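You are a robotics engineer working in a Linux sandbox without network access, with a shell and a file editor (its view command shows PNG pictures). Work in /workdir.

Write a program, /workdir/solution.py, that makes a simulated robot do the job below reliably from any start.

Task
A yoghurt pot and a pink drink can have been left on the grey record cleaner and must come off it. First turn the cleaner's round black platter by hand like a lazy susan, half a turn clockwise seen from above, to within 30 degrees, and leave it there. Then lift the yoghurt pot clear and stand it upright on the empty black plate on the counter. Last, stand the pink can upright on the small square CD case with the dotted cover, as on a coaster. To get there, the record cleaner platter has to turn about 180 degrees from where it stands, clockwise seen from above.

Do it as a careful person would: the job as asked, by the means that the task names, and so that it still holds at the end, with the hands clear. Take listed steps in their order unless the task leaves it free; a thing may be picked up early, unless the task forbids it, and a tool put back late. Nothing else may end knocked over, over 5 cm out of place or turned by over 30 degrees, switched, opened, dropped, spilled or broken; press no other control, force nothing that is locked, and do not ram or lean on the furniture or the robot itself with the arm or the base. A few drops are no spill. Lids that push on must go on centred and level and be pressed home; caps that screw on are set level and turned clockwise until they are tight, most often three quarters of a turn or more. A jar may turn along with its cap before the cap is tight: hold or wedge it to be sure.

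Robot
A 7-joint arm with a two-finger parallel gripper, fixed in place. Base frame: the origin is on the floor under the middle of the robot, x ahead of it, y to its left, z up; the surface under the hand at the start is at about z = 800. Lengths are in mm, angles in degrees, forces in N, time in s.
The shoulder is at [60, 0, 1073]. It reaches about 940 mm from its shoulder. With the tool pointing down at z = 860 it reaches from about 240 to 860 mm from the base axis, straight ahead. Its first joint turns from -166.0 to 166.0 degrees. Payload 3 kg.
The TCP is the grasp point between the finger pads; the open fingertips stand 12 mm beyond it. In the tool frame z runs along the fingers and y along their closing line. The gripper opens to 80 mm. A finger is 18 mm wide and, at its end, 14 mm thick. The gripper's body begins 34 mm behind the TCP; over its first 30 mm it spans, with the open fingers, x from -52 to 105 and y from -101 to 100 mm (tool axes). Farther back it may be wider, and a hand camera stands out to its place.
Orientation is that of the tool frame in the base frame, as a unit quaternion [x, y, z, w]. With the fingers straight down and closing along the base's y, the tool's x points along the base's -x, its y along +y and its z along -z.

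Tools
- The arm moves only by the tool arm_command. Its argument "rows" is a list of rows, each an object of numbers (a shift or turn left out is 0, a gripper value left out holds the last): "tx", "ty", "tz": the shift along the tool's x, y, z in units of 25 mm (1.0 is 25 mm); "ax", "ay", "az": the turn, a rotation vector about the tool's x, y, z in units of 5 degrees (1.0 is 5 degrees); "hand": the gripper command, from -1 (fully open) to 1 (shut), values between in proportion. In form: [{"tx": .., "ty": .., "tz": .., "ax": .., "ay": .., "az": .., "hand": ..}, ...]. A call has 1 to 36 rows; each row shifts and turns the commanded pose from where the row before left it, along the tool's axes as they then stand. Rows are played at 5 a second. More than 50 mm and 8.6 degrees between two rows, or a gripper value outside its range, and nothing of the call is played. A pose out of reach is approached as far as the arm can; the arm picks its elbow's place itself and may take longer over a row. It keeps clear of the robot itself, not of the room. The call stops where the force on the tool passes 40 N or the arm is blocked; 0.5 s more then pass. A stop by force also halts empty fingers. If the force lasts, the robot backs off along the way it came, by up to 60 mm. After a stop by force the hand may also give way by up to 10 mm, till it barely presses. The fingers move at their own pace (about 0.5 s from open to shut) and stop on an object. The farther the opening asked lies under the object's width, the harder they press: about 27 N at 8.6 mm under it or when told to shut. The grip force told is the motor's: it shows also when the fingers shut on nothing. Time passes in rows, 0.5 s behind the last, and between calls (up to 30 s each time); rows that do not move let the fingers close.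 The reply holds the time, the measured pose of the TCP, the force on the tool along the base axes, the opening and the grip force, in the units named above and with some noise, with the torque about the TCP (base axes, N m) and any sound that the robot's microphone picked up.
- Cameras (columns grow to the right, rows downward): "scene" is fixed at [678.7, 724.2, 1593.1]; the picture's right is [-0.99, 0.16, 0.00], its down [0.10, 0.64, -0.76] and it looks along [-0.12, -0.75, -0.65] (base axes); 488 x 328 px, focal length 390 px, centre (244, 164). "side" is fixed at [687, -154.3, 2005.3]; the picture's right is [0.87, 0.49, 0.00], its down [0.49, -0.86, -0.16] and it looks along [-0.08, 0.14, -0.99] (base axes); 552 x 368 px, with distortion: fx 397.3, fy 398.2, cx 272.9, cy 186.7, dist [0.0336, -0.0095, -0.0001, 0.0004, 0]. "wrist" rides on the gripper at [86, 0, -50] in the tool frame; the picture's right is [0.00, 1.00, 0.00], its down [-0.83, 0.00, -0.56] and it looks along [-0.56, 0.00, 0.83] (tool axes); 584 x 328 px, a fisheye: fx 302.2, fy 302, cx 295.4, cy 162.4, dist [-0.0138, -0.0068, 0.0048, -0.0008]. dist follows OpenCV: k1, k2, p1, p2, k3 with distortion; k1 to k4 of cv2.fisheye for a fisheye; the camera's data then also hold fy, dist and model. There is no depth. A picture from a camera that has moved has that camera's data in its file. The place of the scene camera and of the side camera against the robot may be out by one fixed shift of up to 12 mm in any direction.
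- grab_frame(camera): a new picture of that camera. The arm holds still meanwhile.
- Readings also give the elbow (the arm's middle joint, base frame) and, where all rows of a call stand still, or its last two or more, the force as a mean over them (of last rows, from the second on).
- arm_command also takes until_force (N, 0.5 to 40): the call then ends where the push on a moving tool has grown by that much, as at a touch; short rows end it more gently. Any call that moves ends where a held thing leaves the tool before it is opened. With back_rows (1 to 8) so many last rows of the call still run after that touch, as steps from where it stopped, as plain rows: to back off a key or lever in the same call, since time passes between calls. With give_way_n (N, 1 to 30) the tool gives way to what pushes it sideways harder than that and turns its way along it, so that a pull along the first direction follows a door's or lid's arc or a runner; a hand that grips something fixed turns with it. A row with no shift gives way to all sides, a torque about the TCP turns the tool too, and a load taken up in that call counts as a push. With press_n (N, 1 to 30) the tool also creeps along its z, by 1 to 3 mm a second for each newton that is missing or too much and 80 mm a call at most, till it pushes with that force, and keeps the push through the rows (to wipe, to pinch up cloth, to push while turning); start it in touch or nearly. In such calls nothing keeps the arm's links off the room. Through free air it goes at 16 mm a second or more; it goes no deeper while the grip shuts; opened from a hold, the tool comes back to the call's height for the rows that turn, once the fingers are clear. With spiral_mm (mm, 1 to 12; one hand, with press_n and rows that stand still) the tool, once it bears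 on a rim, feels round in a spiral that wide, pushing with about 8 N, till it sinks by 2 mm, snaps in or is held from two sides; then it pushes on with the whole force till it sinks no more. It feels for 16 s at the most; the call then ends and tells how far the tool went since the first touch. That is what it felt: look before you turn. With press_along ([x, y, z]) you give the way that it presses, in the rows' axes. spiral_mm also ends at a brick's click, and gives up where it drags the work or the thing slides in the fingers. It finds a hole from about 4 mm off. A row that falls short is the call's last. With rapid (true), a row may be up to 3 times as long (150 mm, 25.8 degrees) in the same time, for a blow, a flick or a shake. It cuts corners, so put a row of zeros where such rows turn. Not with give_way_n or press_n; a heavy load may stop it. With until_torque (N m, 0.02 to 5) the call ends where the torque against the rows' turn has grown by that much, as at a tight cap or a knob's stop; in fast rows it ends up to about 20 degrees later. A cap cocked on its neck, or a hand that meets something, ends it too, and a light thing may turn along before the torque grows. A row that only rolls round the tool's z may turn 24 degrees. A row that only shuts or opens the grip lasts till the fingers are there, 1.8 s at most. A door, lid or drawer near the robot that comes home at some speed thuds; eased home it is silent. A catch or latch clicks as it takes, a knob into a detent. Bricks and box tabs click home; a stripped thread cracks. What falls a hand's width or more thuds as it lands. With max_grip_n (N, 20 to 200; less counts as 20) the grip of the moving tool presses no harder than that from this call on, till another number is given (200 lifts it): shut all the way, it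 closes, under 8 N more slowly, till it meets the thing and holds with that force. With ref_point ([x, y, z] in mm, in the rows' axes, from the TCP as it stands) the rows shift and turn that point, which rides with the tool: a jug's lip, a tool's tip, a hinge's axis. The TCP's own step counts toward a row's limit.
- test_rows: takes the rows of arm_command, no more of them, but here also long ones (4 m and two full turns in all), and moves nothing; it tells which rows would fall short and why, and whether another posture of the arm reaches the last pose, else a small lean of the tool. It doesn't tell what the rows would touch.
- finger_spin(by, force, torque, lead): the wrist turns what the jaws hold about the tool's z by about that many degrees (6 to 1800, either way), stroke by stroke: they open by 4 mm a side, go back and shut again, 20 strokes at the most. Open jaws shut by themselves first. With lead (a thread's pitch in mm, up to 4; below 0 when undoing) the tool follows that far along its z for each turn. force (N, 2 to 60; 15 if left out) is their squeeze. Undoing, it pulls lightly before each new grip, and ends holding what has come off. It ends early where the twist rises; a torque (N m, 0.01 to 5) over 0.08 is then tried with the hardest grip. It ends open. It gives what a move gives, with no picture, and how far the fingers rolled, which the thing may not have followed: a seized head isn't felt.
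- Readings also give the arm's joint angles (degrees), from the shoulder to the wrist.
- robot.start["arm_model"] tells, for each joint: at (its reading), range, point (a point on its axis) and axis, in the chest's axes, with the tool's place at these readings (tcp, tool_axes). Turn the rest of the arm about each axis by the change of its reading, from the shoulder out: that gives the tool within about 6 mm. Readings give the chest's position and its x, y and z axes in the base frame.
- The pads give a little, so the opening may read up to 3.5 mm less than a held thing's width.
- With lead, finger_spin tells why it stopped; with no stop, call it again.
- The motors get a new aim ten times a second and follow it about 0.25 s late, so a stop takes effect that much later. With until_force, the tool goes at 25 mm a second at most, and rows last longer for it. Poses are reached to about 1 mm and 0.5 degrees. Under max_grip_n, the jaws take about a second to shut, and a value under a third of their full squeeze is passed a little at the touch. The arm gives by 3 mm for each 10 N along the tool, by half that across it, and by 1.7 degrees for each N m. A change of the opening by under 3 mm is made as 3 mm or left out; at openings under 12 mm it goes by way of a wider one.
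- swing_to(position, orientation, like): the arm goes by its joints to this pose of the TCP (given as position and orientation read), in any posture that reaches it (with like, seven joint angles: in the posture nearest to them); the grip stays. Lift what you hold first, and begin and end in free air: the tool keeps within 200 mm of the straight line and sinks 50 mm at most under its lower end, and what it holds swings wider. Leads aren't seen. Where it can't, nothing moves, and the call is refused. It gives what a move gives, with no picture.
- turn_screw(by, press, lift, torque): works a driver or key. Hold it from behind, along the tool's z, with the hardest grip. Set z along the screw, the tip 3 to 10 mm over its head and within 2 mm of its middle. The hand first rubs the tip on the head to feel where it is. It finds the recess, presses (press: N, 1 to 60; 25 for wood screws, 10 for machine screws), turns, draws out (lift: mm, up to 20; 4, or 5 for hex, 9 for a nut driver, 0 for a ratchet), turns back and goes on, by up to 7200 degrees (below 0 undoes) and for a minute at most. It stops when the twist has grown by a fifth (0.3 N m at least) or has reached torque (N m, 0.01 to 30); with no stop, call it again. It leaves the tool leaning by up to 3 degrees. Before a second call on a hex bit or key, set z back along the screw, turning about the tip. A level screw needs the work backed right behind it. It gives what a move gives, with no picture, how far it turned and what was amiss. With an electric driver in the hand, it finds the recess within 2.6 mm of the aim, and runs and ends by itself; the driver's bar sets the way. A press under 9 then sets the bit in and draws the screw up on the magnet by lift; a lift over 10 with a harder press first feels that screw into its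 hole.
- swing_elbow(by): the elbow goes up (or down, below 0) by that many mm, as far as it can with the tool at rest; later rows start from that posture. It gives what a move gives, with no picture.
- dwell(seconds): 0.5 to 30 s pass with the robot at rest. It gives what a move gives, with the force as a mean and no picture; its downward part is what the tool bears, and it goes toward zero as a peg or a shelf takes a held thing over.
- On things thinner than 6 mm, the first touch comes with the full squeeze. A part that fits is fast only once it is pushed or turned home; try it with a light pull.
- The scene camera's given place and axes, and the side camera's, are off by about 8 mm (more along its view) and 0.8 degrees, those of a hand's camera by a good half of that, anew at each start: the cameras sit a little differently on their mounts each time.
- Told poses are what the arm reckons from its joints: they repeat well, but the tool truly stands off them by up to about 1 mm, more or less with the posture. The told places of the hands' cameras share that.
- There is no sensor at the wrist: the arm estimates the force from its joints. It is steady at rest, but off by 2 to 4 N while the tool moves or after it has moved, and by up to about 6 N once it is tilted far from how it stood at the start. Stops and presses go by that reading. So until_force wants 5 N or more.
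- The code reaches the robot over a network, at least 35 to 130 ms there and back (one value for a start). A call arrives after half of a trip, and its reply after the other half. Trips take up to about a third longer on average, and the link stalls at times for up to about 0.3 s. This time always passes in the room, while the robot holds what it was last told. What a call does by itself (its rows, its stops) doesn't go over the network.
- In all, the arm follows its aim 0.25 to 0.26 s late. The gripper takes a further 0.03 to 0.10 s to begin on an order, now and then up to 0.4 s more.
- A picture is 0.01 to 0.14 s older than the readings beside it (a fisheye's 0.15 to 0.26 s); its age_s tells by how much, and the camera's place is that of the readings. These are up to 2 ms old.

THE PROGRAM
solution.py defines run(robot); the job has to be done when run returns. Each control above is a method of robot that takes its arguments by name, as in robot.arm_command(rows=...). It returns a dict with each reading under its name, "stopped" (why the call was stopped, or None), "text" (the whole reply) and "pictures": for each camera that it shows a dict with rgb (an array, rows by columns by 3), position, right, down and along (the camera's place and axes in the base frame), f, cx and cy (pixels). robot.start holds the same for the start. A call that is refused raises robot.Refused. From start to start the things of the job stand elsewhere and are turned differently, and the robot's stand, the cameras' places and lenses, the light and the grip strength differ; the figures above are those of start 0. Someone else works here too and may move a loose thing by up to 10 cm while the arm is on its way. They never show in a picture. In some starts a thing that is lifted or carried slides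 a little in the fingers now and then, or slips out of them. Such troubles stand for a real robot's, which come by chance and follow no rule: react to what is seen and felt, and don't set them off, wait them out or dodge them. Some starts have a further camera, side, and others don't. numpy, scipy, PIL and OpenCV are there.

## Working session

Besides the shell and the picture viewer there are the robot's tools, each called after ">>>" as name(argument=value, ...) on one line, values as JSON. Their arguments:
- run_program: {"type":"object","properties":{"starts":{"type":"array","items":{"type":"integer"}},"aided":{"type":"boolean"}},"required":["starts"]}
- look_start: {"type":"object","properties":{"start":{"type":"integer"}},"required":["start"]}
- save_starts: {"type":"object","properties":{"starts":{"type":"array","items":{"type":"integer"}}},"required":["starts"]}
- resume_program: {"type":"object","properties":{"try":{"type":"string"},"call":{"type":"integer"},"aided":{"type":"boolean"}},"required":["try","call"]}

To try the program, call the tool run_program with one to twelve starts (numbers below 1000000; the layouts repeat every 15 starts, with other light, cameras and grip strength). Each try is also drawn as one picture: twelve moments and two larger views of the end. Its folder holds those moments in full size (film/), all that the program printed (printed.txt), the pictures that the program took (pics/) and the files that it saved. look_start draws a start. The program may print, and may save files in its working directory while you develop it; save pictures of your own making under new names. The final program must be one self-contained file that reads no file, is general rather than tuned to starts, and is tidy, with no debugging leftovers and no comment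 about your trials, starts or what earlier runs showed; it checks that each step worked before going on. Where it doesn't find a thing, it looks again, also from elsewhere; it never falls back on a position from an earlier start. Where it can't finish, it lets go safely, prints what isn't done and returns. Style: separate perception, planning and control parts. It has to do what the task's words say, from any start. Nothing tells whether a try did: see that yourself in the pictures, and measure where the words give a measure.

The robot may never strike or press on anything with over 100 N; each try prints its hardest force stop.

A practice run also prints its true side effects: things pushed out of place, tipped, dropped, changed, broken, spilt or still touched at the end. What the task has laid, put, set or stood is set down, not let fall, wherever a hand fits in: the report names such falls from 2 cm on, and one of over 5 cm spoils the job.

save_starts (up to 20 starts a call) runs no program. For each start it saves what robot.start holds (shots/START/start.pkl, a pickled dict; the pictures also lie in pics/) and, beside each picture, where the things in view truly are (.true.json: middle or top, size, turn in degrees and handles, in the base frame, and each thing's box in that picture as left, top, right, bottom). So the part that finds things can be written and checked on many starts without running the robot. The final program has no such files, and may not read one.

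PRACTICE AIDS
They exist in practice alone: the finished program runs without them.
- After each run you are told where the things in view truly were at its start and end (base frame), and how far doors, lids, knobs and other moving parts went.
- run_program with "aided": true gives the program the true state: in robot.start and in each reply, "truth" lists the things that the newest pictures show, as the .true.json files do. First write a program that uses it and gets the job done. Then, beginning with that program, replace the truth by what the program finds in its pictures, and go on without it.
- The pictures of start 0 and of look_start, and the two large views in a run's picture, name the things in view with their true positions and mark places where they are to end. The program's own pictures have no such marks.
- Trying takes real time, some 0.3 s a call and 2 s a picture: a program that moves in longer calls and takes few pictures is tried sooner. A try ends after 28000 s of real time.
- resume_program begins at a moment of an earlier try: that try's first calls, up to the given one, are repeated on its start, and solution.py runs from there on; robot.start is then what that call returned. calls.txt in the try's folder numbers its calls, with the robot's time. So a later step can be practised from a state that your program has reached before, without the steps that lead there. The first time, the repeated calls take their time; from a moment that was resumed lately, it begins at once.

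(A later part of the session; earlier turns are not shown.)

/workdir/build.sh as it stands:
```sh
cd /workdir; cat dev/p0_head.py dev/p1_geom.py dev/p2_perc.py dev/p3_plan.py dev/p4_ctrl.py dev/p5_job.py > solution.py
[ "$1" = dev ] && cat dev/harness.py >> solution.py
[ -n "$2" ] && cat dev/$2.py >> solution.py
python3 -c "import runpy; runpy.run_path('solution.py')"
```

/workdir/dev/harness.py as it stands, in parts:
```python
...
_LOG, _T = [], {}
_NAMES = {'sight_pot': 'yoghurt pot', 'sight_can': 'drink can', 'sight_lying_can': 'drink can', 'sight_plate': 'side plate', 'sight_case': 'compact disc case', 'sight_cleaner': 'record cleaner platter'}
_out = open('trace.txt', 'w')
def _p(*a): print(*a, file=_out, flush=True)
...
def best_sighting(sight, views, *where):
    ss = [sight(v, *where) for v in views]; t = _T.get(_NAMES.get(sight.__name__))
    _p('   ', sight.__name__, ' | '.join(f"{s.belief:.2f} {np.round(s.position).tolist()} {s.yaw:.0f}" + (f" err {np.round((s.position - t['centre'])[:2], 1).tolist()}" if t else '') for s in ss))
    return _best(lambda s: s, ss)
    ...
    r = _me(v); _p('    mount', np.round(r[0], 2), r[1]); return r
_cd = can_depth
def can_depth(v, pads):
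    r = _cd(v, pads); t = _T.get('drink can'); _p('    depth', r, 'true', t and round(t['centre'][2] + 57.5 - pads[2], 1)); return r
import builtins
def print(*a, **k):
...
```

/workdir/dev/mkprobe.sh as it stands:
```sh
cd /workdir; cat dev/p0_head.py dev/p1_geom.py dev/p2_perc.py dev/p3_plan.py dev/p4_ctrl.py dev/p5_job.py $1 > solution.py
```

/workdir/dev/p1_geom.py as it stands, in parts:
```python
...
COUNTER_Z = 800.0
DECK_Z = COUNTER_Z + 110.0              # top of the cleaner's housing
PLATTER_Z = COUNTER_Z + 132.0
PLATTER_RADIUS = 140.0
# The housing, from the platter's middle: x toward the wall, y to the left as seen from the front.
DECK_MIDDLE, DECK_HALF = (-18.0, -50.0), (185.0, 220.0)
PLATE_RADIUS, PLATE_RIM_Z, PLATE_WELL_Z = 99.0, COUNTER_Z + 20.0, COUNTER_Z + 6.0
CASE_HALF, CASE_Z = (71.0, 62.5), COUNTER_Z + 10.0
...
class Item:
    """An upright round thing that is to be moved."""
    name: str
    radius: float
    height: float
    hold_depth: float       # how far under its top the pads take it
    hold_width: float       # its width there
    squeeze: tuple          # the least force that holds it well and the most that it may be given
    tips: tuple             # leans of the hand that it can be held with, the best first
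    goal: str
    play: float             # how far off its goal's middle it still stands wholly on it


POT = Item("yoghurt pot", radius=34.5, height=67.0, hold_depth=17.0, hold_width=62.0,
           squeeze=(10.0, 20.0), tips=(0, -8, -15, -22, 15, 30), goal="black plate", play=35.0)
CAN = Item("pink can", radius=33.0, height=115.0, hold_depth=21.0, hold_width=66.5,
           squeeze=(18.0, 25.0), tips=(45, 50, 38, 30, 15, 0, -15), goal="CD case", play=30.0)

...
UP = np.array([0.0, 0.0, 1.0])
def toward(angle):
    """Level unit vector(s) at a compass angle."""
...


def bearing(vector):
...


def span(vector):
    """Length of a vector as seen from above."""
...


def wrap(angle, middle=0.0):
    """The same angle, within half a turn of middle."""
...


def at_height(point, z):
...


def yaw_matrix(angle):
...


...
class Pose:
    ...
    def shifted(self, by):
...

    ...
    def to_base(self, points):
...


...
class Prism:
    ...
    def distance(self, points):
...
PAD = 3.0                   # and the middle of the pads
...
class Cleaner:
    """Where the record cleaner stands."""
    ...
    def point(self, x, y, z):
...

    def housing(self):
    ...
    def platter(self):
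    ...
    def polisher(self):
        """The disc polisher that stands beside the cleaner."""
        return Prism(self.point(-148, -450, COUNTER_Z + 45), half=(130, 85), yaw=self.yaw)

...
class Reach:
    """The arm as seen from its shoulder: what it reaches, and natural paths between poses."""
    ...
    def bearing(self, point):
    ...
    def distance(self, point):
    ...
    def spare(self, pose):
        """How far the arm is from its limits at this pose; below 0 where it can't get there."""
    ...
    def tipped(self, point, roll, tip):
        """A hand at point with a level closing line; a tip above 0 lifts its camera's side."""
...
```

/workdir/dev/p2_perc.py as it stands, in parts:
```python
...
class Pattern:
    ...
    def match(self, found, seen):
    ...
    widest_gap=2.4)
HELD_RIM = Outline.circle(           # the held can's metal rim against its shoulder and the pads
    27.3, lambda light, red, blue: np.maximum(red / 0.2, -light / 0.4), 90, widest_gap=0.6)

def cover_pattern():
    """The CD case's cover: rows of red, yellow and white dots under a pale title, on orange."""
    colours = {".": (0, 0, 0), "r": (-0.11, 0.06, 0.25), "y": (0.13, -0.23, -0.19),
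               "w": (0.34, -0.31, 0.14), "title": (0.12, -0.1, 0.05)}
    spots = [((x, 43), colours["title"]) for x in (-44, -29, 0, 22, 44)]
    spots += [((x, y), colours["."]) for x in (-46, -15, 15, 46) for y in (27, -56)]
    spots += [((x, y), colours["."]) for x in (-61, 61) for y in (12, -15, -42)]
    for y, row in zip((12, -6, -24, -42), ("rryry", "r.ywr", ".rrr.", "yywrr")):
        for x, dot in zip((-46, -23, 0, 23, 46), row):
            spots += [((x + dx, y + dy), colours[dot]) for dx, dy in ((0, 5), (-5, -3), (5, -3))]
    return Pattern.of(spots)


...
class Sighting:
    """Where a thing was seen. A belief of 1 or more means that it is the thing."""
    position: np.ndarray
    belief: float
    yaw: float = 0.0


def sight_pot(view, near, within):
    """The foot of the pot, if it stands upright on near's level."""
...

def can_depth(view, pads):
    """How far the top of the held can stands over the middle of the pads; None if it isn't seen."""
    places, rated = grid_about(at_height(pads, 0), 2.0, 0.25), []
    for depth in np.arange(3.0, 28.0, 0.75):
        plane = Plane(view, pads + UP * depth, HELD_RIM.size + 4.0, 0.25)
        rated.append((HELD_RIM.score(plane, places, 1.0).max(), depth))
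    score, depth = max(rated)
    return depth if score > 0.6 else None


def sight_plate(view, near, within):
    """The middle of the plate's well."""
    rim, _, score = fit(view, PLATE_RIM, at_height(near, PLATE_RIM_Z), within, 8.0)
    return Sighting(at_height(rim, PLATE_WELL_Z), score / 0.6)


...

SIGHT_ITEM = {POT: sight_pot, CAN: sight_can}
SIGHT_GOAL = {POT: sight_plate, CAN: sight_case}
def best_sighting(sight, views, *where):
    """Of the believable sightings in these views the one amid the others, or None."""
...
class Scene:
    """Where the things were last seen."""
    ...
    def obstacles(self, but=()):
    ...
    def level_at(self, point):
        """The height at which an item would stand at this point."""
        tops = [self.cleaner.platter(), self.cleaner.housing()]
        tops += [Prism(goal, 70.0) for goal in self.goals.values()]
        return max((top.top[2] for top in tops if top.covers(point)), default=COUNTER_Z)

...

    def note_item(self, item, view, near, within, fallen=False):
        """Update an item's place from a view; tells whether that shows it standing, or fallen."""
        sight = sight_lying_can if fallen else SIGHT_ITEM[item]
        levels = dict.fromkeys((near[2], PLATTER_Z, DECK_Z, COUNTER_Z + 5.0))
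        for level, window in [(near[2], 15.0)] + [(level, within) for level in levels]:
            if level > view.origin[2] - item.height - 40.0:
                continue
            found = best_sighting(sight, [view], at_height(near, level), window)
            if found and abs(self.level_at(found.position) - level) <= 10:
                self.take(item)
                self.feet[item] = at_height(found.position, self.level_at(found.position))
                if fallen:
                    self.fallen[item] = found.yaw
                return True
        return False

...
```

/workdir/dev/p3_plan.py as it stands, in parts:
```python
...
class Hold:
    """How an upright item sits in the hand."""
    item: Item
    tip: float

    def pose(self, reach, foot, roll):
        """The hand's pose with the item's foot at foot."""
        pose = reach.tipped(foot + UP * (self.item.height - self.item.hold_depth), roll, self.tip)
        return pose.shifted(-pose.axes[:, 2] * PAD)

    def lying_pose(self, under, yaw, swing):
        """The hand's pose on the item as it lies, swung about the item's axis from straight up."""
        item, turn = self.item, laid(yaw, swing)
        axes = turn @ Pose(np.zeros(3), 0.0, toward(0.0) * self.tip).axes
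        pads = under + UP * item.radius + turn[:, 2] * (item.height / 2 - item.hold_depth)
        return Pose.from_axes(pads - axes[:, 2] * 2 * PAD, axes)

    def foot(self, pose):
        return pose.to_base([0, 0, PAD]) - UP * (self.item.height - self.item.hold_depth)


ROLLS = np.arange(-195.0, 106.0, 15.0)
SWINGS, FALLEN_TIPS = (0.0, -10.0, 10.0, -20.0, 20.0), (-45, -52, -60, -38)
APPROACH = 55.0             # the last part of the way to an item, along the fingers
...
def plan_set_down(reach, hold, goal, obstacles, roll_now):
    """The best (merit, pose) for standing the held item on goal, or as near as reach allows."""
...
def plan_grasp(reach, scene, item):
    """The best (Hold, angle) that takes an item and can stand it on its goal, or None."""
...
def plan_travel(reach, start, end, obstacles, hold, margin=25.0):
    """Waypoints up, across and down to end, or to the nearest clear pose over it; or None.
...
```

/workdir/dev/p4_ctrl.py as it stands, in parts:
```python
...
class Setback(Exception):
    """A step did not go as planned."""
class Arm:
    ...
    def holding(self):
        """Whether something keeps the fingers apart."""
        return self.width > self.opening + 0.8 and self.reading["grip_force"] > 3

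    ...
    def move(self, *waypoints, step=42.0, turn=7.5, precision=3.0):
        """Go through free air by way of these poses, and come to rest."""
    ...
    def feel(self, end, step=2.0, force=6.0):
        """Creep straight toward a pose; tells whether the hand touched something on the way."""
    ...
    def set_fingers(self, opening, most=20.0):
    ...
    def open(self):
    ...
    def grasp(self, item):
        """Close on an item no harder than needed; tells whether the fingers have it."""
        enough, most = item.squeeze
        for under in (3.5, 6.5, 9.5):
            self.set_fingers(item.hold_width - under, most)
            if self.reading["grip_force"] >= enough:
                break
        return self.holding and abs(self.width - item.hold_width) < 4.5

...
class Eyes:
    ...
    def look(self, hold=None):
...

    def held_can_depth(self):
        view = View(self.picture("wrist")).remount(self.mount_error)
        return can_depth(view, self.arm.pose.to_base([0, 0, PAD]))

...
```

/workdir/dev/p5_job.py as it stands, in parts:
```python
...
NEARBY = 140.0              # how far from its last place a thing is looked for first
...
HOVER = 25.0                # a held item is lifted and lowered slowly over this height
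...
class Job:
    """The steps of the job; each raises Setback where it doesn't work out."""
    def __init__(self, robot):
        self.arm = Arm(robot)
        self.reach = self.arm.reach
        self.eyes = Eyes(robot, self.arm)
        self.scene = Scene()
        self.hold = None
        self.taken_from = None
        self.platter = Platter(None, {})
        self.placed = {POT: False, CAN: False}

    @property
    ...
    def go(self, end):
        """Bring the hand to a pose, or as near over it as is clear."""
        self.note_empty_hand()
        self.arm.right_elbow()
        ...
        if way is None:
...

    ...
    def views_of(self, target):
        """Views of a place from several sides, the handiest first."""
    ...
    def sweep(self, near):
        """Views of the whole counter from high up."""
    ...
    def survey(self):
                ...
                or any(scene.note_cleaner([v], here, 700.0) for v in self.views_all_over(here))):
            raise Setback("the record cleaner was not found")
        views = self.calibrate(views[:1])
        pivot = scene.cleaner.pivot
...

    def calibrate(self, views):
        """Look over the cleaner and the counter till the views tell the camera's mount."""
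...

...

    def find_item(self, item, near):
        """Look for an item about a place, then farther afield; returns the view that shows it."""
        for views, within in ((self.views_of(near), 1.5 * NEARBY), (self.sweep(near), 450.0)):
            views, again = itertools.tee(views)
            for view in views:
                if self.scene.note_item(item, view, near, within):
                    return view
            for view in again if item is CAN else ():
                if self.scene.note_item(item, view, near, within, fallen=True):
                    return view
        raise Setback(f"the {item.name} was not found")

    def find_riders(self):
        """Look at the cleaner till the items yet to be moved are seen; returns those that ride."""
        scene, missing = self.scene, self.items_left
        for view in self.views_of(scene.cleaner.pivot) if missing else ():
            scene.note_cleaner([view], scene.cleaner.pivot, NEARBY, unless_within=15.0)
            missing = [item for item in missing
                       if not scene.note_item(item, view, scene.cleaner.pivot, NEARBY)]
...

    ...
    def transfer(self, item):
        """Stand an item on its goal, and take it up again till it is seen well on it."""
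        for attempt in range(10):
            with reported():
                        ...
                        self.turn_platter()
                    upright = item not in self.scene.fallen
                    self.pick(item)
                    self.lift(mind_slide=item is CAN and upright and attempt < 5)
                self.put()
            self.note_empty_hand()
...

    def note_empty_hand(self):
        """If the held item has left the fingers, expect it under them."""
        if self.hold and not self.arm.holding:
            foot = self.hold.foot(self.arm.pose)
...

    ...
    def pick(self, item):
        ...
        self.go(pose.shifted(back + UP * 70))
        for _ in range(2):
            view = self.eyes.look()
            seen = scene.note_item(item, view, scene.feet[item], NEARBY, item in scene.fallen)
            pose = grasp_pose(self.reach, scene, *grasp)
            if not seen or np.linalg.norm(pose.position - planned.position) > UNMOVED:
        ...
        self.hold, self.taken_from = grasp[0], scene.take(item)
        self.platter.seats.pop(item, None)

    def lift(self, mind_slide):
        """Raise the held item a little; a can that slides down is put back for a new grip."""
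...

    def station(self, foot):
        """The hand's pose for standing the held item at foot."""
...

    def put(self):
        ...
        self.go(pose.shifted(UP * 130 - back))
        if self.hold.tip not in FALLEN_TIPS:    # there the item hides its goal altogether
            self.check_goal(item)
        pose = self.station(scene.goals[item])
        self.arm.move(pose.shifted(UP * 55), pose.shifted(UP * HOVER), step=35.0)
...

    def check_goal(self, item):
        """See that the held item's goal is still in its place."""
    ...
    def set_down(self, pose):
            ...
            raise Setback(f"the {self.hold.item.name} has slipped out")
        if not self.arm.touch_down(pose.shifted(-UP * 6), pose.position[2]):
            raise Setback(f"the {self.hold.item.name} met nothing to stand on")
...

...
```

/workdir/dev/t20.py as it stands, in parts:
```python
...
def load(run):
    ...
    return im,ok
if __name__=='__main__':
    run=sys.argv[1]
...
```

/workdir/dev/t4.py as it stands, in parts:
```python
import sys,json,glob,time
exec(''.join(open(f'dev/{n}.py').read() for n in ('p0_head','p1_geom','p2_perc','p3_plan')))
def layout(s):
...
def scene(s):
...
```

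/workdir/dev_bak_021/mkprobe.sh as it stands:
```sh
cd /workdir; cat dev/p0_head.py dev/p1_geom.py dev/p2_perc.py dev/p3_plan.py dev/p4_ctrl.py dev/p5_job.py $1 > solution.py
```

```bash
cd /workdir && python3 - <<'EOF'
p='dev/p0_head.py'
p='dev/p1_geom.py'
import os
for f in ('dev/p0_head.py','dev/p1_geom.py'):
    s=open(f).read()
    s=s.replace("PLATTER_Z = COUNTER_Z + 132.0\n","PLATTER_Z = COUNTER_Z + 132.0\nPOLISHER_Z = COUNTER_Z + 45.0\n")
    s=s.replace("self.point(-148, -450, COUNTER_Z + 45)","self.point(-148, -450, POLISHER_Z)")
    open(f,'w').write(s)
p='dev/p2_perc.py'; s=open(p).read()
s=s.replace("    yaw: float = 0.0\n\n\ndef sight_pot","    yaw: float = None       # None for a round thing that stands upright\n\n\ndef sight_pot")
s=s.replace("tops = [self.cleaner.platter(), self.cleaner.housing()]","tops = [self.cleaner.platter(), self.cleaner.housing(), self.cleaner.polisher()]")
a=s.index('    def note_item(')
s=s[:a]+'''    def sightings(self, sight, view, near, within):
        """Sightings of an item on the things that it may be on, the likeliest first."""
        levels = dict.fromkeys((near[2], PLATTER_Z, DECK_Z, POLISHER_Z, COUNTER_Z + 5.0))
        for level, window in [(near[2], 15.0)] + [(level, within) for level in levels]:
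            if level > view.origin[2] - CAN.height - 40.0:
                continue
            found = best_sighting(sight, [view], at_height(near, level), window)
            if found and abs((base := self.level_at(found.position)) - level) <= 10:
                yield replace(found, position=at_height(found.position, base))

    def note_item(self, item, view, near, within):
        """Update an item's place from a view; tells whether that shows it, upright or not as it was."""
        sight = sight_lying_can if item in self.fallen else SIGHT_ITEM[item][0]
        found = next(self.sightings(sight, view, near, within), None)
        if found:
            self.note_sighting(item, found)
        return bool(found)

    def note_sighting(self, item, found):
        self.take(item)
        self.feet[item] = found.position
        if found.yaw is not None:
            self.fallen[item] = found.yaw

    def take(self, item):
        """Forget where an item is; returns that place."""
        self.fallen.pop(item, None)
        return self.feet.pop(item, None)


'''
s=s.replace("SIGHT_ITEM = {POT: sight_pot, CAN: sight_can}","SIGHT_ITEM = {POT: (sight_pot,), CAN: (sight_can, sight_lying_can)}")
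open(p,'w').write(s)

p='dev/p5_job.py'; s=open(p).read()
a=s.index('    def find_item('); b=s.index('    def find_riders(')
s=s[:a]+'''    def find_item(self, item, near):
        """Look for an item about a place, then farther afield; returns the view that shows it.

        Other things can look like it, so it has to be at that place or be seen twice.
        """
        likely = [near]
        for views, within in ((self.views_of(near), 1.5 * NEARBY), (self.sweep(near), 450.0)):
            for view in views:
                earlier = list(likely)
                for sight in SIGHT_ITEM[item]:
                    for found in self.scene.sightings(sight, view, near, within):
                        if any(np.linalg.norm(found.position - place) < 15 for place in earlier):
                            self.scene.note_sighting(item, found)
                            return view
                        likely.append(found.position)
        raise Setback(f"the {item.name} was not found")

'''+s[b:]
s=s.replace('''        for _ in range(2):
            view = self.eyes.look()
            seen = scene.note_item(item, view, scene.feet[item], NEARBY, item in scene.fallen)
''','''        for _ in range(1 if item in scene.fallen else 2):
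            seen = scene.note_item(item, self.eyes.look(), scene.feet[item], NEARBY)
''')
open(p,'w').write(s)
p='dev/p3_plan.py'; s=open(p).read()
s=s.replace("(-45, -52, -60, -38)","(-60, -52, -45, -38)")
open(p,'w').write(s)
p='dev/harness.py'; s=open(p).read()
s=s.replace("{s.yaw:.0f}","{s.yaw or 0:.0f}")
open(p,'w').write(s)
EOF
cat > dev/t36.py <<'EOF'
import sys,pickle,json,glob,time
exec(''.join(open(f'dev/{n}.py').read() for n in ('p0_head','p1_geom','p2_perc','p3_plan')))
# layouts from logged runs: (cleaner, plate, case, can, pot)
def layouts():
    out={}
    for run in sorted(glob.glob('runs/0[12]*_start*/log.pkl')):
        n=int(run.split('start')[1].split('/')[0])%15
        if n in out: continue
        L=pickle.load(open(run,'rb')); K=L[-1].get('known',{}); K0={}
        for e in L:
            for t in e.get('truth') or []: K0.setdefault(t['name'],t)
        if all(k in K0 for k in ('record cleaner','side plate','compact disc case','drink can','yoghurt pot','record cleaner platter')): out[n]=K0
    return out
try: LAY=pickle.load(open('dev/layouts.pkl','rb'))
except Exception: LAY=layouts(); pickle.dump(LAY,open('dev/layouts.pkl','wb'))
reach=Reach([60,0,1073])
def scene_of(K):
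    sc=Scene(); sc.cleaner=Cleaner(np.array(K['record cleaner platter']['pivot']),K['record cleaner']['yaw']+90)
    sc.goals={POT:at_height(K['side plate']['centre'],PLATE_WELL_Z),CAN:at_height(K['compact disc case']['centre'],CASE_Z)}
    return sc
if __name__=='__main__':
  rng=np.random.default_rng(0); tot=[]
  for n,K in sorted(LAY.items()):
    sc=scene_of(K); P=sc.cleaner.pivot; line=''
    for item,name in ((POT,'yoghurt pot'),(CAN,'drink can')):
        sc.feet[item]=at_height(2*P-np.array(K[name]['centre']),PLATTER_Z)
    for item in (POT,CAN):
        h,r=plan_grasp(reach,sc,item); m,p=plan_set_down(reach,h,sc.goals[item],sc.obstacles(but=[item]),r)
        line+=f' {item.name[-3:]} tip{h.tip} roll{r:.0f} merit{m:.0f} short{span(h.foot(p)-sc.goals[item]):.0f}'
        sc.feet[item]=sc.goals[item]
    ok=[]
    while len(ok)<12:
        f=sc.goals[CAN]+(P-sc.goals[CAN])*rng.uniform(-.1,.4)+np.r_[rng.normal(size=2)*70,0]; f[2]=sc.level_at(f)
        if f[2]>815 or min(o.distance(f+UP*20) for o in sc.cleaner.obstacles())<45: continue
        sc.feet[CAN]=f; sc.fallen[CAN]=rng.uniform(0,360)
        g=plan_grasp(reach,sc,CAN); ok.append(g is not None); tot.append((reach.distance(f),abs(wrap(sc.fallen[CAN]-reach.bearing(f))),ok[-1]))
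    print(n,line,'case dist',round(reach.distance(sc.goals[CAN])),'lying ok',sum(ok),'/12')
  tot=np.array(tot)
  for d0,d1 in ((0,600),(600,700),(700,800),(800,1100)):
    print(d0,[f"{tot[m,2].sum():.0f}/{m.sum()}" for a in (0,45,90,135) for m in [(tot[:,0]>d0)&(tot[:,0]<=d1)&(tot[:,1]>=a)&(tot[:,1]<a+45)]])
EOF
bash build.sh && time python3 dev/t36.py
```

```text
0  pot tip0 roll0 merit64 short0 can tip45 roll-180 merit64 short0 case dist 678 lying ok 10 /12
1  pot tip-8 roll0 merit56 short0 can tip45 roll-180 merit64 short0 case dist 810 lying ok 4 /12
2  pot tip0 roll0 merit64 short0 can tip45 roll-180 merit64 short0 case dist 833 lying ok 7 /12
3  pot tip-8 roll0 merit64 short0 can tip45 roll-180 merit64 short0 case dist 703 lying ok 10 /12
5  pot tip0 roll15 merit62 short0 can tip45 roll-180 merit64 short0 case dist 820 lying ok 1 /12
6  pot tip-8 roll0 merit57 short0 can tip45 roll-180 merit64 short0 case dist 875 lying ok 3 /12
7  pot tip0 roll0 merit64 short0 can tip45 roll-180 merit51 short0 case dist 910 lying ok 3 /12
8  pot tip0 roll30 merit64 short0 can tip45 roll-180 merit64 short0 case dist 757 lying ok 2 /12
9  pot tip-8 roll0 merit64 short0 can tip45 roll-180 merit64 short0 case dist 789 lying ok 5 /12
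10  pot tip0 roll0 merit64 short0 can tip45 roll-180 merit64 short0 case dist 853 lying ok 3 /12
11  pot tip0 roll0 merit64 short0 can tip45 roll-180 merit64 short0 case dist 857 lying ok 5 /12
12  pot tip0 roll0 merit64 short0 can tip45 roll-180 merit64 short0 case dist 715 lying ok 3 /12
13  pot tip0 roll0 merit64 short0 can tip45 roll-180 merit64 short0 case dist 878 lying ok 3 /12
14  pot tip0 roll0 merit64 short0 can tip45 roll-180 merit64 short0 case dist 778 lying ok 6 /12
0 ['1/1', '0/0', '0/0', '1/1']
600 ['2/3', '3/3', '4/4', '8/9']
700 ['0/19', '12/23', '7/14', '5/12']
800 ['0/18', '0/21', '5/16', '17/24']
real	0m27.317s
user	0m27.201s
sys	0m0.212s
```

```bash
cd /workdir && cat > dev/probe.py <<'EOF'

def run(robot):
    robot.start.setdefault("arm_model", {"point": [[0,0,0],[60,0,0]]}); robot.start.setdefault("pictures", {})
    job = Job(robot); arm = job.arm; sc = job.scene
    sc.cleaner = Cleaner(np.array([374., 713., 932.]), 45.0)
    sc.feet[POT] = np.array([246., 304., 806.]); sc.goals[CAN] = np.array([878., 255., 810.])
    job.hold = Hold(CAN, 45); arm.set_fingers(0.0, 200.0); print(arm.width, arm.reading['grip_force'])
    pose = job.station(sc.goals[CAN])
    way = plan_travel(job.reach, arm.pose, pose.shifted(UP * 130 - toward(pose.heading) * 100), sc.obstacles(), job.hold)
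    try: arm.move(*way)
    except Setback as e: print(e)
    print(arm.reading['text'])
    for i in range(2):
        r = robot.grab_frame(camera='wrist'); c = [t for t in r['truth'] if t['name'] == 'drink can']
        print(c and (c[0]['centre'], c[0]['tilt'], c[0]['yaw']), arm.pose.to_base([0,0,PAD])); robot.dwell(seconds=0.5)
EOF
bash dev/mkprobe.sh dev/probe.py; cat > dev/t37.py <<'EOF'
import re,glob
# height of the TCP at each set-down touch
for run in sorted(glob.glob('runs/0[12]*')):
    try: L=open(run+'/trace.txt').read().split('\n')
    except: continue
    out=[]
    for l in L:
        m=re.match(r'(\d+) arm (\d+) (\{.*?\})? ?t ([\d.]+) \[(.*?)\] F \[(.*?)\] w ([\d.]+) gf ([-\d.]+)',l)
        if m and 'TOUCH' in l and 50<float(m[7])<70: out.append(f'w{m[7]} z{m[5].split(",")[2]}')
    if out: print(run[5:],out)
EOF
python3 dev/t37.py
```

```text
013_start10 ['w60.3 z 859.0', 'w65.8 z 906.9']
013_start3 ['w60.9 z 858.6', 'w64.9 z 906.3']
013_start5 ['w60.4 z 859.1', 'w65.3 z 906.1']
013_start7 ['w60.8 z 859.1', 'w65.1 z 906.5']
014_start101 ['w60.5 z 859.5', 'w65.4 z 912.1', 'w65.4 z 912.0']
014_start103 ['w61.0 z 860.1', 'w65.7 z 910.0', 'w65.7 z 909.9']
014_start105 ['w60.4 z 859.2', 'w65.8 z 906.4']
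014_start111 ['w60.5 z 859.0', 'w65.1 z 907.7']
014_start17 ['w61.0 z 864.4', 'w61.0 z 864.4', 'w65.9 z 906.7']
014_start23 ['w61.4 z 859.0', 'w65.8 z 907.0']
014_start27 ['w60.5 z 859.1']
014_start29 ['w61.1 z 858.9', 'w65.0 z 913.6', 'w65.0 z 913.4']
018_start200 ['w61.1 z 859.4', 'w65.1 z 911.3', 'w65.1 z 911.3']
018_start201 ['w61.2 z 859.3', 'w65.2 z 906.2']
018_start202 ['w61.3 z 861.1', 'w61.3 z 861.0', 'w65.5 z 906.3']
018_start203 ['w61.6 z 860.1', 'w65.8 z 907.0']
018_start204 ['w61.2 z 858.8', 'w65.1 z 913.0', 'w65.1 z 913.0']
018_start205 ['w60.7 z 859.5', 'w65.8 z 906.8']
018_start206 ['w60.8 z 858.9', 'w65.8 z 906.5']
018_start207 ['w60.5 z 859.2', 'w65.1 z 913.1', 'w65.1 z 913.2']
018_start208 ['w60.9 z 860.0', 'w65.8 z 907.0']
018_start209 ['w61.0 z 864.1', 'w61.3 z 864.2', 'w65.8 z 906.6']
018_start210 ['w60.5 z 858.8', 'w65.1 z 906.8']
018_start211 ['w61.3 z 859.4', 'w65.3 z 906.9']
019_start300 ['w60.2 z 859.0', 'w65.8 z 906.2']
019_start302 ['w60.5 z 859.0', 'w65.8 z 907.0']
019_start305 ['w60.6 z 858.7', 'w65.5 z 907.6']
019_start308 ['w61.4 z 859.2', 'w65.0 z 909.1', 'w65.0 z 908.7']
019_start312 ['w61.2 z 859.7', 'w65.1 z 909.4', 'w65.1 z 909.3']
019_start314 ['w60.8 z 859.3', 'w65.0 z 908.2', 'w65.0 z 908.1']
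021_start400 ['w61.0 z 859.6', 'w65.5 z 907.6']
021_start401 ['w60.5 z 858.5']
021_start402 ['w60.2 z 858.5', 'w65.2 z 910.6', 'w65.2 z 910.6']
021_start403 ['w61.0 z 859.9', 'w65.3 z 906.4']
021_start404 ['w61.1 z 859.4', 'w65.1 z 906.4']
021_start405 ['w60.9 z 859.7', 'w65.7 z 906.9']
```

>>> resume_program(try="021_start401", call=136, aided=true)

```text
start 401: the program ran to its end; ended at 341 s after 6 calls; force stops 0; side effects: soda can is still touched; picture: runs/027_start401/film.png
truly, at the start (base frame, mm): record cleaner platter middle [374.0, 713.0, 924.0], turned to -0.0 degrees (shut 0.0, open 360.0); yoghurt pot middle [398.0, 767.0, 966.0], turned -17.0 degrees; side plate middle [246.0, 304.0, 810.0], turned -131.0 degrees; drink can middle [345.0, 665.0, 989.0], turned -150.0 degrees; compact disc case middle [878.0, 255.0, 805.0], turned 43.0 degrees; velvet record brush middle [35.0, 530.0, 816.0], turned 125.0 degrees; record cleaner vacuum button middle [340.0, 509.0, 913.0], slid to -0.0 (shut 0.0, open 2.0); record cleaner fluid button middle [368.0, 481.0, 913.0], slid to -0.0 (shut 0.0, open 2.0)
truly, at the end (base frame, mm): record cleaner platter middle [374.0, 713.0, 924.0], turned to 183.2 degrees (shut 0.0, open 360.0); yoghurt pot middle [246.0, 304.0, 840.0], turned 152.0 degrees; side plate middle [246.0, 304.0, 810.0], turned -131.0 degrees; drink can middle [781.0, 224.0, 997.0], turned -26.0 degrees; compact disc case middle [878.0, 255.0, 805.0], turned 43.0 degrees; disc polisher lid middle [621.0, 324.0, 842.0], turned to -0.0 degrees (shut 0.0, open 105.0); disc polisher middle [587.0, 290.0, 820.0], turned -45.0 degrees; disc polisher crank middle [536.0, 231.0, 850.0], turned to 0.0 degrees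 (shut 0.0, open 360.0); disc middle [615.0, 7.0, 801.0], turned 29.0 degrees; record cleaner suction arm middle [551.0, 572.0, 948.0], turned to 0.0 degrees (shut 0.0, open 50.0)
truly, parts that move: record cleaner platter turns from 0 (shut) to 360 (open) degrees: -0 at the start, -0 to 183.2 on the way, 183.2 at the end; record cleaner vacuum button slides from 0 (shut) to 2 (open) mm: -0 at the start, -0 to -0 on the way, -0 at the end; record cleaner fluid button slides from 0 (shut) to 2 (open) mm: -0 at the start, -0 to -0 on the way, -0 at the end; record cleaner suction arm turns from 0 (shut) to 50 (open) degrees: 0 at the start, 0 to 0 on the way, 0 at the end; disc polisher lid turns from 0 (shut) to 105 (open) degrees: -0 at the start, -0 to -0 on the way, -0 at the end; disc polisher crank turns from 0 (shut) to 360 (open) degrees: 0 at the start, 0 to 0 on the way, 0 at the end
65.5 44.0
time: 338.1
position: [778.7, 223.6, 1036.5]
orientation: [0.913, 0.137, 0.379, -0.057]
force: [-0.2, -0.2, -1.1]
wrist_torque: [0.04, 0.02, -0.03]
grip_width: 65.2
grip_force: 42.0
joint angles: [22.9, 25.1, -4.7, 108.2, 11.9, 1.7, -189.4]
elbow: [255.0, 75.0, 1323.9]
joints allow a turn about the tool's z of: [350.0, -80.0]
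chest position: [0.0, 0.1, 1073.0]
chest axes: [[1.0, 0.0, -0.0001], [0.0, 1.0, 0.0], [0.0001, 0.0, 1.0]]
([781.0, 224.0, 997.0], 0, -26.0) [ 780.73087584  224.22426593 1034.38202092]
([781.0, 224.0, 997.0], 0, -26.0) [ 780.73087584  224.22426593 1034.38202092]
```

```bash
cd /workdir && cp -r dev dev_bak_027 && python3 - <<'EOF'
def edit(p,*pairs):
    s=open(p).read()
    for a,b in pairs:
        assert a in s,(p,a)
        s=s.replace(a,b)
    open(p,'w').write(s)
def cut(p,a,b,new=''):
    s=open(p).read(); i=s.index(a); j=s.index(b,i); open(p,'w').write(s[:i]+new+s[j:])
edit('dev/p1_geom.py',
('''    squeeze: tuple          # the least force that holds it well and the most that it may be given
''','''    openings: tuple         # what the fingers are asked for, one after the other
    squeeze: tuple          # the force at which that stops, and the most that it may be given
'''),
('''           squeeze=(10.0, 20.0), tips=(0, -8, -15, -22, 15, 30), goal="black plate", play=35.0)''',
'''           openings=(58.5, 55.5, 52.5), squeeze=(10.0, 20.0), tips=(0, -8, -15, -22, 15, 30),
           goal="black plate", play=35.0)'''),
('''           squeeze=(18.0, 25.0), tips=(45, 50, 38, 30, 15, 0, -15), goal="CD case", play=30.0)''',
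'''           openings=(0.0,), squeeze=(18.0, 45.0), tips=(45, 50, 38, 30, 15, 0, -15),
           goal="CD case", play=30.0)'''))
cut('dev/p2_perc.py','HELD_RIM = ','\n\ndef cover_pattern')
cut('dev/p2_perc.py','def can_depth','def sight_plate')
cut('dev/p4_ctrl.py','    def held_can_depth','    def calibrate')
edit('dev/p4_ctrl.py',
('''        for under in (3.5, 6.5, 9.5):
            self.set_fingers(item.hold_width - under, most)
''','''        for opening in item.openings:
            self.set_fingers(opening, most)
'''),
('return self.width > self.opening + 0.8 and','return self.width > max(self.opening + 0.8, 40.0) and'))
edit('dev/p3_plan.py',
('''    tip: float

    def pose(self, reach, foot, roll):
        """The hand's pose with the item's foot at foot."""
        pose = reach.tipped(foot + UP * (self.item.height - self.item.hold_depth), roll, self.tip)
''','''    tip: float
    sag: float = 0.0        # how far it may have slid down

    @property
    def hang(self):
        return self.item.height - self.item.hold_depth + self.sag

    def pose(self, reach, foot, roll):
        """The hand's pose with the item's foot at foot."""
        pose = reach.tipped(foot + UP * self.hang, roll, self.tip)
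'''),
("UP * (self.item.height - self.item.hold_depth)\n","UP * self.hang\n"))
cut('dev/p5_job.py','    def lift(self','    def station(')
edit('dev/p5_job.py',
('''        for attempt in range(10):''','''        for _ in range(10):'''),
('''                    upright = item not in self.scene.fallen
                    self.pick(item)
                    self.lift(mind_slide=item is CAN and upright and attempt < 5)
''','''                    self.pick(item)
'''),
('''        self.platter.seats.pop(item, None)
''','''        self.platter.seats.pop(item, None)
        self.arm.move(self.arm.pose.shifted(UP * HOVER), step=10.0, precision=8.0)
'''),
('''    def note_empty_hand(self):
        """If the held item has left the fingers, expect it under them."""
''','''    def note_grip(self):
        """Feel for the held item: it may have slid down to its neck, or out of the fingers."""
'''),
('''            self.hold = None
            self.arm.open()
''','''            self.hold = None
            self.arm.open()
        elif self.hold and self.arm.width < self.hold.item.hold_width - 3.5:
            self.hold = replace(self.hold, sag=28.0)
'''),
('note_empty_hand','note_grip'),
('''        if self.hold.tip not in FALLEN_TIPS:    # there the item hides its goal altogether
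            self.check_goal(item)
''','''        self.note_grip()
        if not self.hold:
            raise Setback(f"the {item.name} has slipped out")
        if self.hold.tip not in FALLEN_TIPS:    # there the item hides its goal altogether
            self.check_goal(item)
'''),
("pose.shifted(-UP * 6), pose.position[2])","pose.shifted(-UP * (6 + self.hold.sag)), pose.position[2])"))
cut('dev/harness.py','_cd = can_depth','import builtins')
EOF
cat > dev/drop.py <<'EOF'

# ---- development: the can is tipped over on the counter, to practise taking up a fallen can ----
_rng3, _plain_put, _drops = np.random.default_rng(), Job.put, []
def _put(self):
    if self.hold.item is CAN and not _drops:
        _drops.append(1); arm, sc = self.arm, self.scene
        for _ in range(3000):
            f = sc.goals[CAN] + np.r_[_rng3.normal(size=2) * 120, 0]; f[2] = COUNTER_Z
            local = (f - sc.cleaner.pivot) @ yaw_matrix(sc.cleaner.yaw)
            pose = self.reach.tipped(f + UP * 100, _rng3.uniform(-190, 100), -5.0)
            if (-300 < local[0] < 100 and -690 < local[1] and self.reach.distance(f) < 760 and self.reach.spare(pose) > 20
                    and min(o.distance(f + UP * 20) for o in sc.cleaner.obstacles()) > 85): break
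        _p('  ## tip at', np.round(f), 'heading', round(pose.heading))
        self.go(pose.shifted(UP * 150)); arm.move(pose.shifted(UP * 20)); arm.feel(pose.shifted(-UP * 25)); arm.open()
        arm.move(arm.pose.shifted(UP * 80))
        raise Setback('practice drop')
    return _plain_put(self)
Job.put = _put
def _quick(self): self.platter.turned = 180.0
def _transfer(self, item, plain=Job.transfer):
    if item is CAN: return plain(self, item)
    self.placed[POT] = True
Job.turn_platter, Job.transfer = _quick, _transfer
_is_placed = Job.is_placed
Job.is_placed = lambda self, item: True if item is POT else _is_placed(self, item)
EOF
bash build.sh dev drop && sed -n '/    def transfer/,$p' dev/p5_job.py | head -120
```

```text
    def transfer(self, item):
        """Stand an item on its goal, and take it up again till it is seen well on it."""
        for _ in range(10):
            with reported():
                if not self.hold:
                    if self.platter.is_upset({item: self.scene.offset(item)}):
                        self.turn_platter()
                    self.pick(item)
                self.put()
            self.note_grip()
            if not self.hold and self.is_placed(item):
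                return
        raise Setback(f"the {item.name} could not be stood on the {item.goal}")

    def note_grip(self):
        """Feel for the held item: it may have slid down to its neck, or out of the fingers."""
        if self.hold and not self.arm.holding:
            foot = self.hold.foot(self.arm.pose)
            self.scene.feet[self.hold.item] = at_height(foot, self.scene.level_at(foot))
            self.hold = None
            self.arm.open()
        elif self.hold and self.arm.width < self.hold.item.hold_width - 3.5:
            self.hold = replace(self.hold, sag=28.0)

    def is_placed(self, item):
        """Look whether an item stands well on its goal."""
        scene, self.placed[item] = self.scene, False
        view = self.find_item(item, scene.feet[item])
        view.blank_out(item_points(item, scene.feet[item]))
        scene.note_goal(item, [view], scene.goals[item], NEARBY)
        self.placed[item] = item not in scene.fallen and scene.miss(item) <= item.play
        return self.placed[item]

    def pick(self, item):
        scene, grasp = self.scene, plan_grasp(self.reach, self.scene, item)
        if grasp is None:
            raise Setback(f"the {item.name} can't be reached")
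        planned = pose = grasp_pose(self.reach, scene, *grasp)
        back = -pose.axes[:, 2] * APPROACH
        self.go(pose.shifted(back + UP * 70))
        for _ in range(1 if item in scene.fallen else 2):
            seen = scene.note_item(item, self.eyes.look(), scene.feet[item], NEARBY)
            pose = grasp_pose(self.reach, scene, *grasp)
            if not seen or np.linalg.norm(pose.position - planned.position) > UNMOVED:
                raise Setback(f"the {item.name} is not where it was")
            self.arm.move(pose.shifted(back))
        if self.arm.feel(pose, step=5.0, force=8.0):
            raise Setback(f"the fingers met something on the way to the {item.name}")
        if not self.arm.grasp(item):
            self.arm.open()
            raise Setback(f"the fingers did not get the {item.name}")
        self.hold, self.taken_from = grasp[0], scene.take(item)
        self.platter.seats.pop(item, None)
        self.arm.move(self.arm.pose.shifted(UP * HOVER), step=10.0, precision=8.0)

    def station(self, foot):
        """The hand's pose for standing the held item at foot."""
        _, pose = plan_set_down(self.reach, self.hold, foot, self.scene.obstacles(), self.arm.roll)
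        if pose is None:
            raise Setback(f"there is no room for the hand to set the {self.hold.item.name} down")
        return pose

    def put(self):
        """Carry the held item to its goal and leave it on it."""
        scene, item = self.scene, self.hold.item
        pose = self.station(scene.goals[item])
        # A hand that leans camera up sees its goal past the item only from some way back.
        back = toward(pose.heading) * (100.0 if self.hold.tip > 20 else 0.0)
        self.go(pose.shifted(UP * 130 - back))
        self.note_grip()
        if not self.hold:
            raise Setback(f"the {item.name} has slipped out")
        if self.hold.tip not in FALLEN_TIPS:    # there the item hides its goal altogether
            self.check_goal(item)
        pose = self.station(scene.goals[item])
        self.arm.move(pose.shifted(UP * 55), pose.shifted(UP * HOVER), step=35.0)
        self.set_down(pose)

    def check_goal(self, item):
        """See that the held item's goal is still in its place."""
        goal = self.scene.goals[item]
        if not self.scene.note_goal(item, [self.eyes.look(self.hold)], goal, NEARBY):
            self.find_goal(item, goal)
            raise Setback(f"the {item.goal} was not in sight")
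        if span(self.scene.goals[item] - goal) > 3 * UNMOVED:
            raise Setback(f"the {item.goal} has been moved")

    def set_down(self, pose):
        """Lower the held item from just above a pose till it bears, and leave it there."""
        if not self.arm.holding:
            raise Setback(f"the {self.hold.item.name} has slipped out")
        if not self.arm.touch_down(pose.shifted(-UP * (6 + self.hold.sag)), pose.position[2]):
            raise Setback(f"the {self.hold.item.name} met nothing to stand on")
        self.release()

    def release(self):
        self.arm.open()
        self.note_grip()
        pose = self.arm.pose
        self.arm.move(pose.shifted(-pose.axes[:, 2] * APPROACH), step=15.0)

    def withdraw(self):
        """End with empty hands, clear of everything; a held item goes back to where it was."""
        self.note_grip()
        if self.hold:
            with reported():
                pose = self.station(self.taken_from)
                self.go(pose.shifted(UP * HOVER))
                self.set_down(pose)
        with reported():
            self.note_grip()
            if self.hold:
                pose = self.arm.pose
                self.arm.feel(pose.shifted(UP * (COUNTER_Z - 5.0 - self.hold.foot(pose)[2])))
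                self.release()
            self.arm.open()
            self.go(self.arm.pose.with_height(max(self.arm.pose.position[2], 1150.0)))


@contextmanager
```

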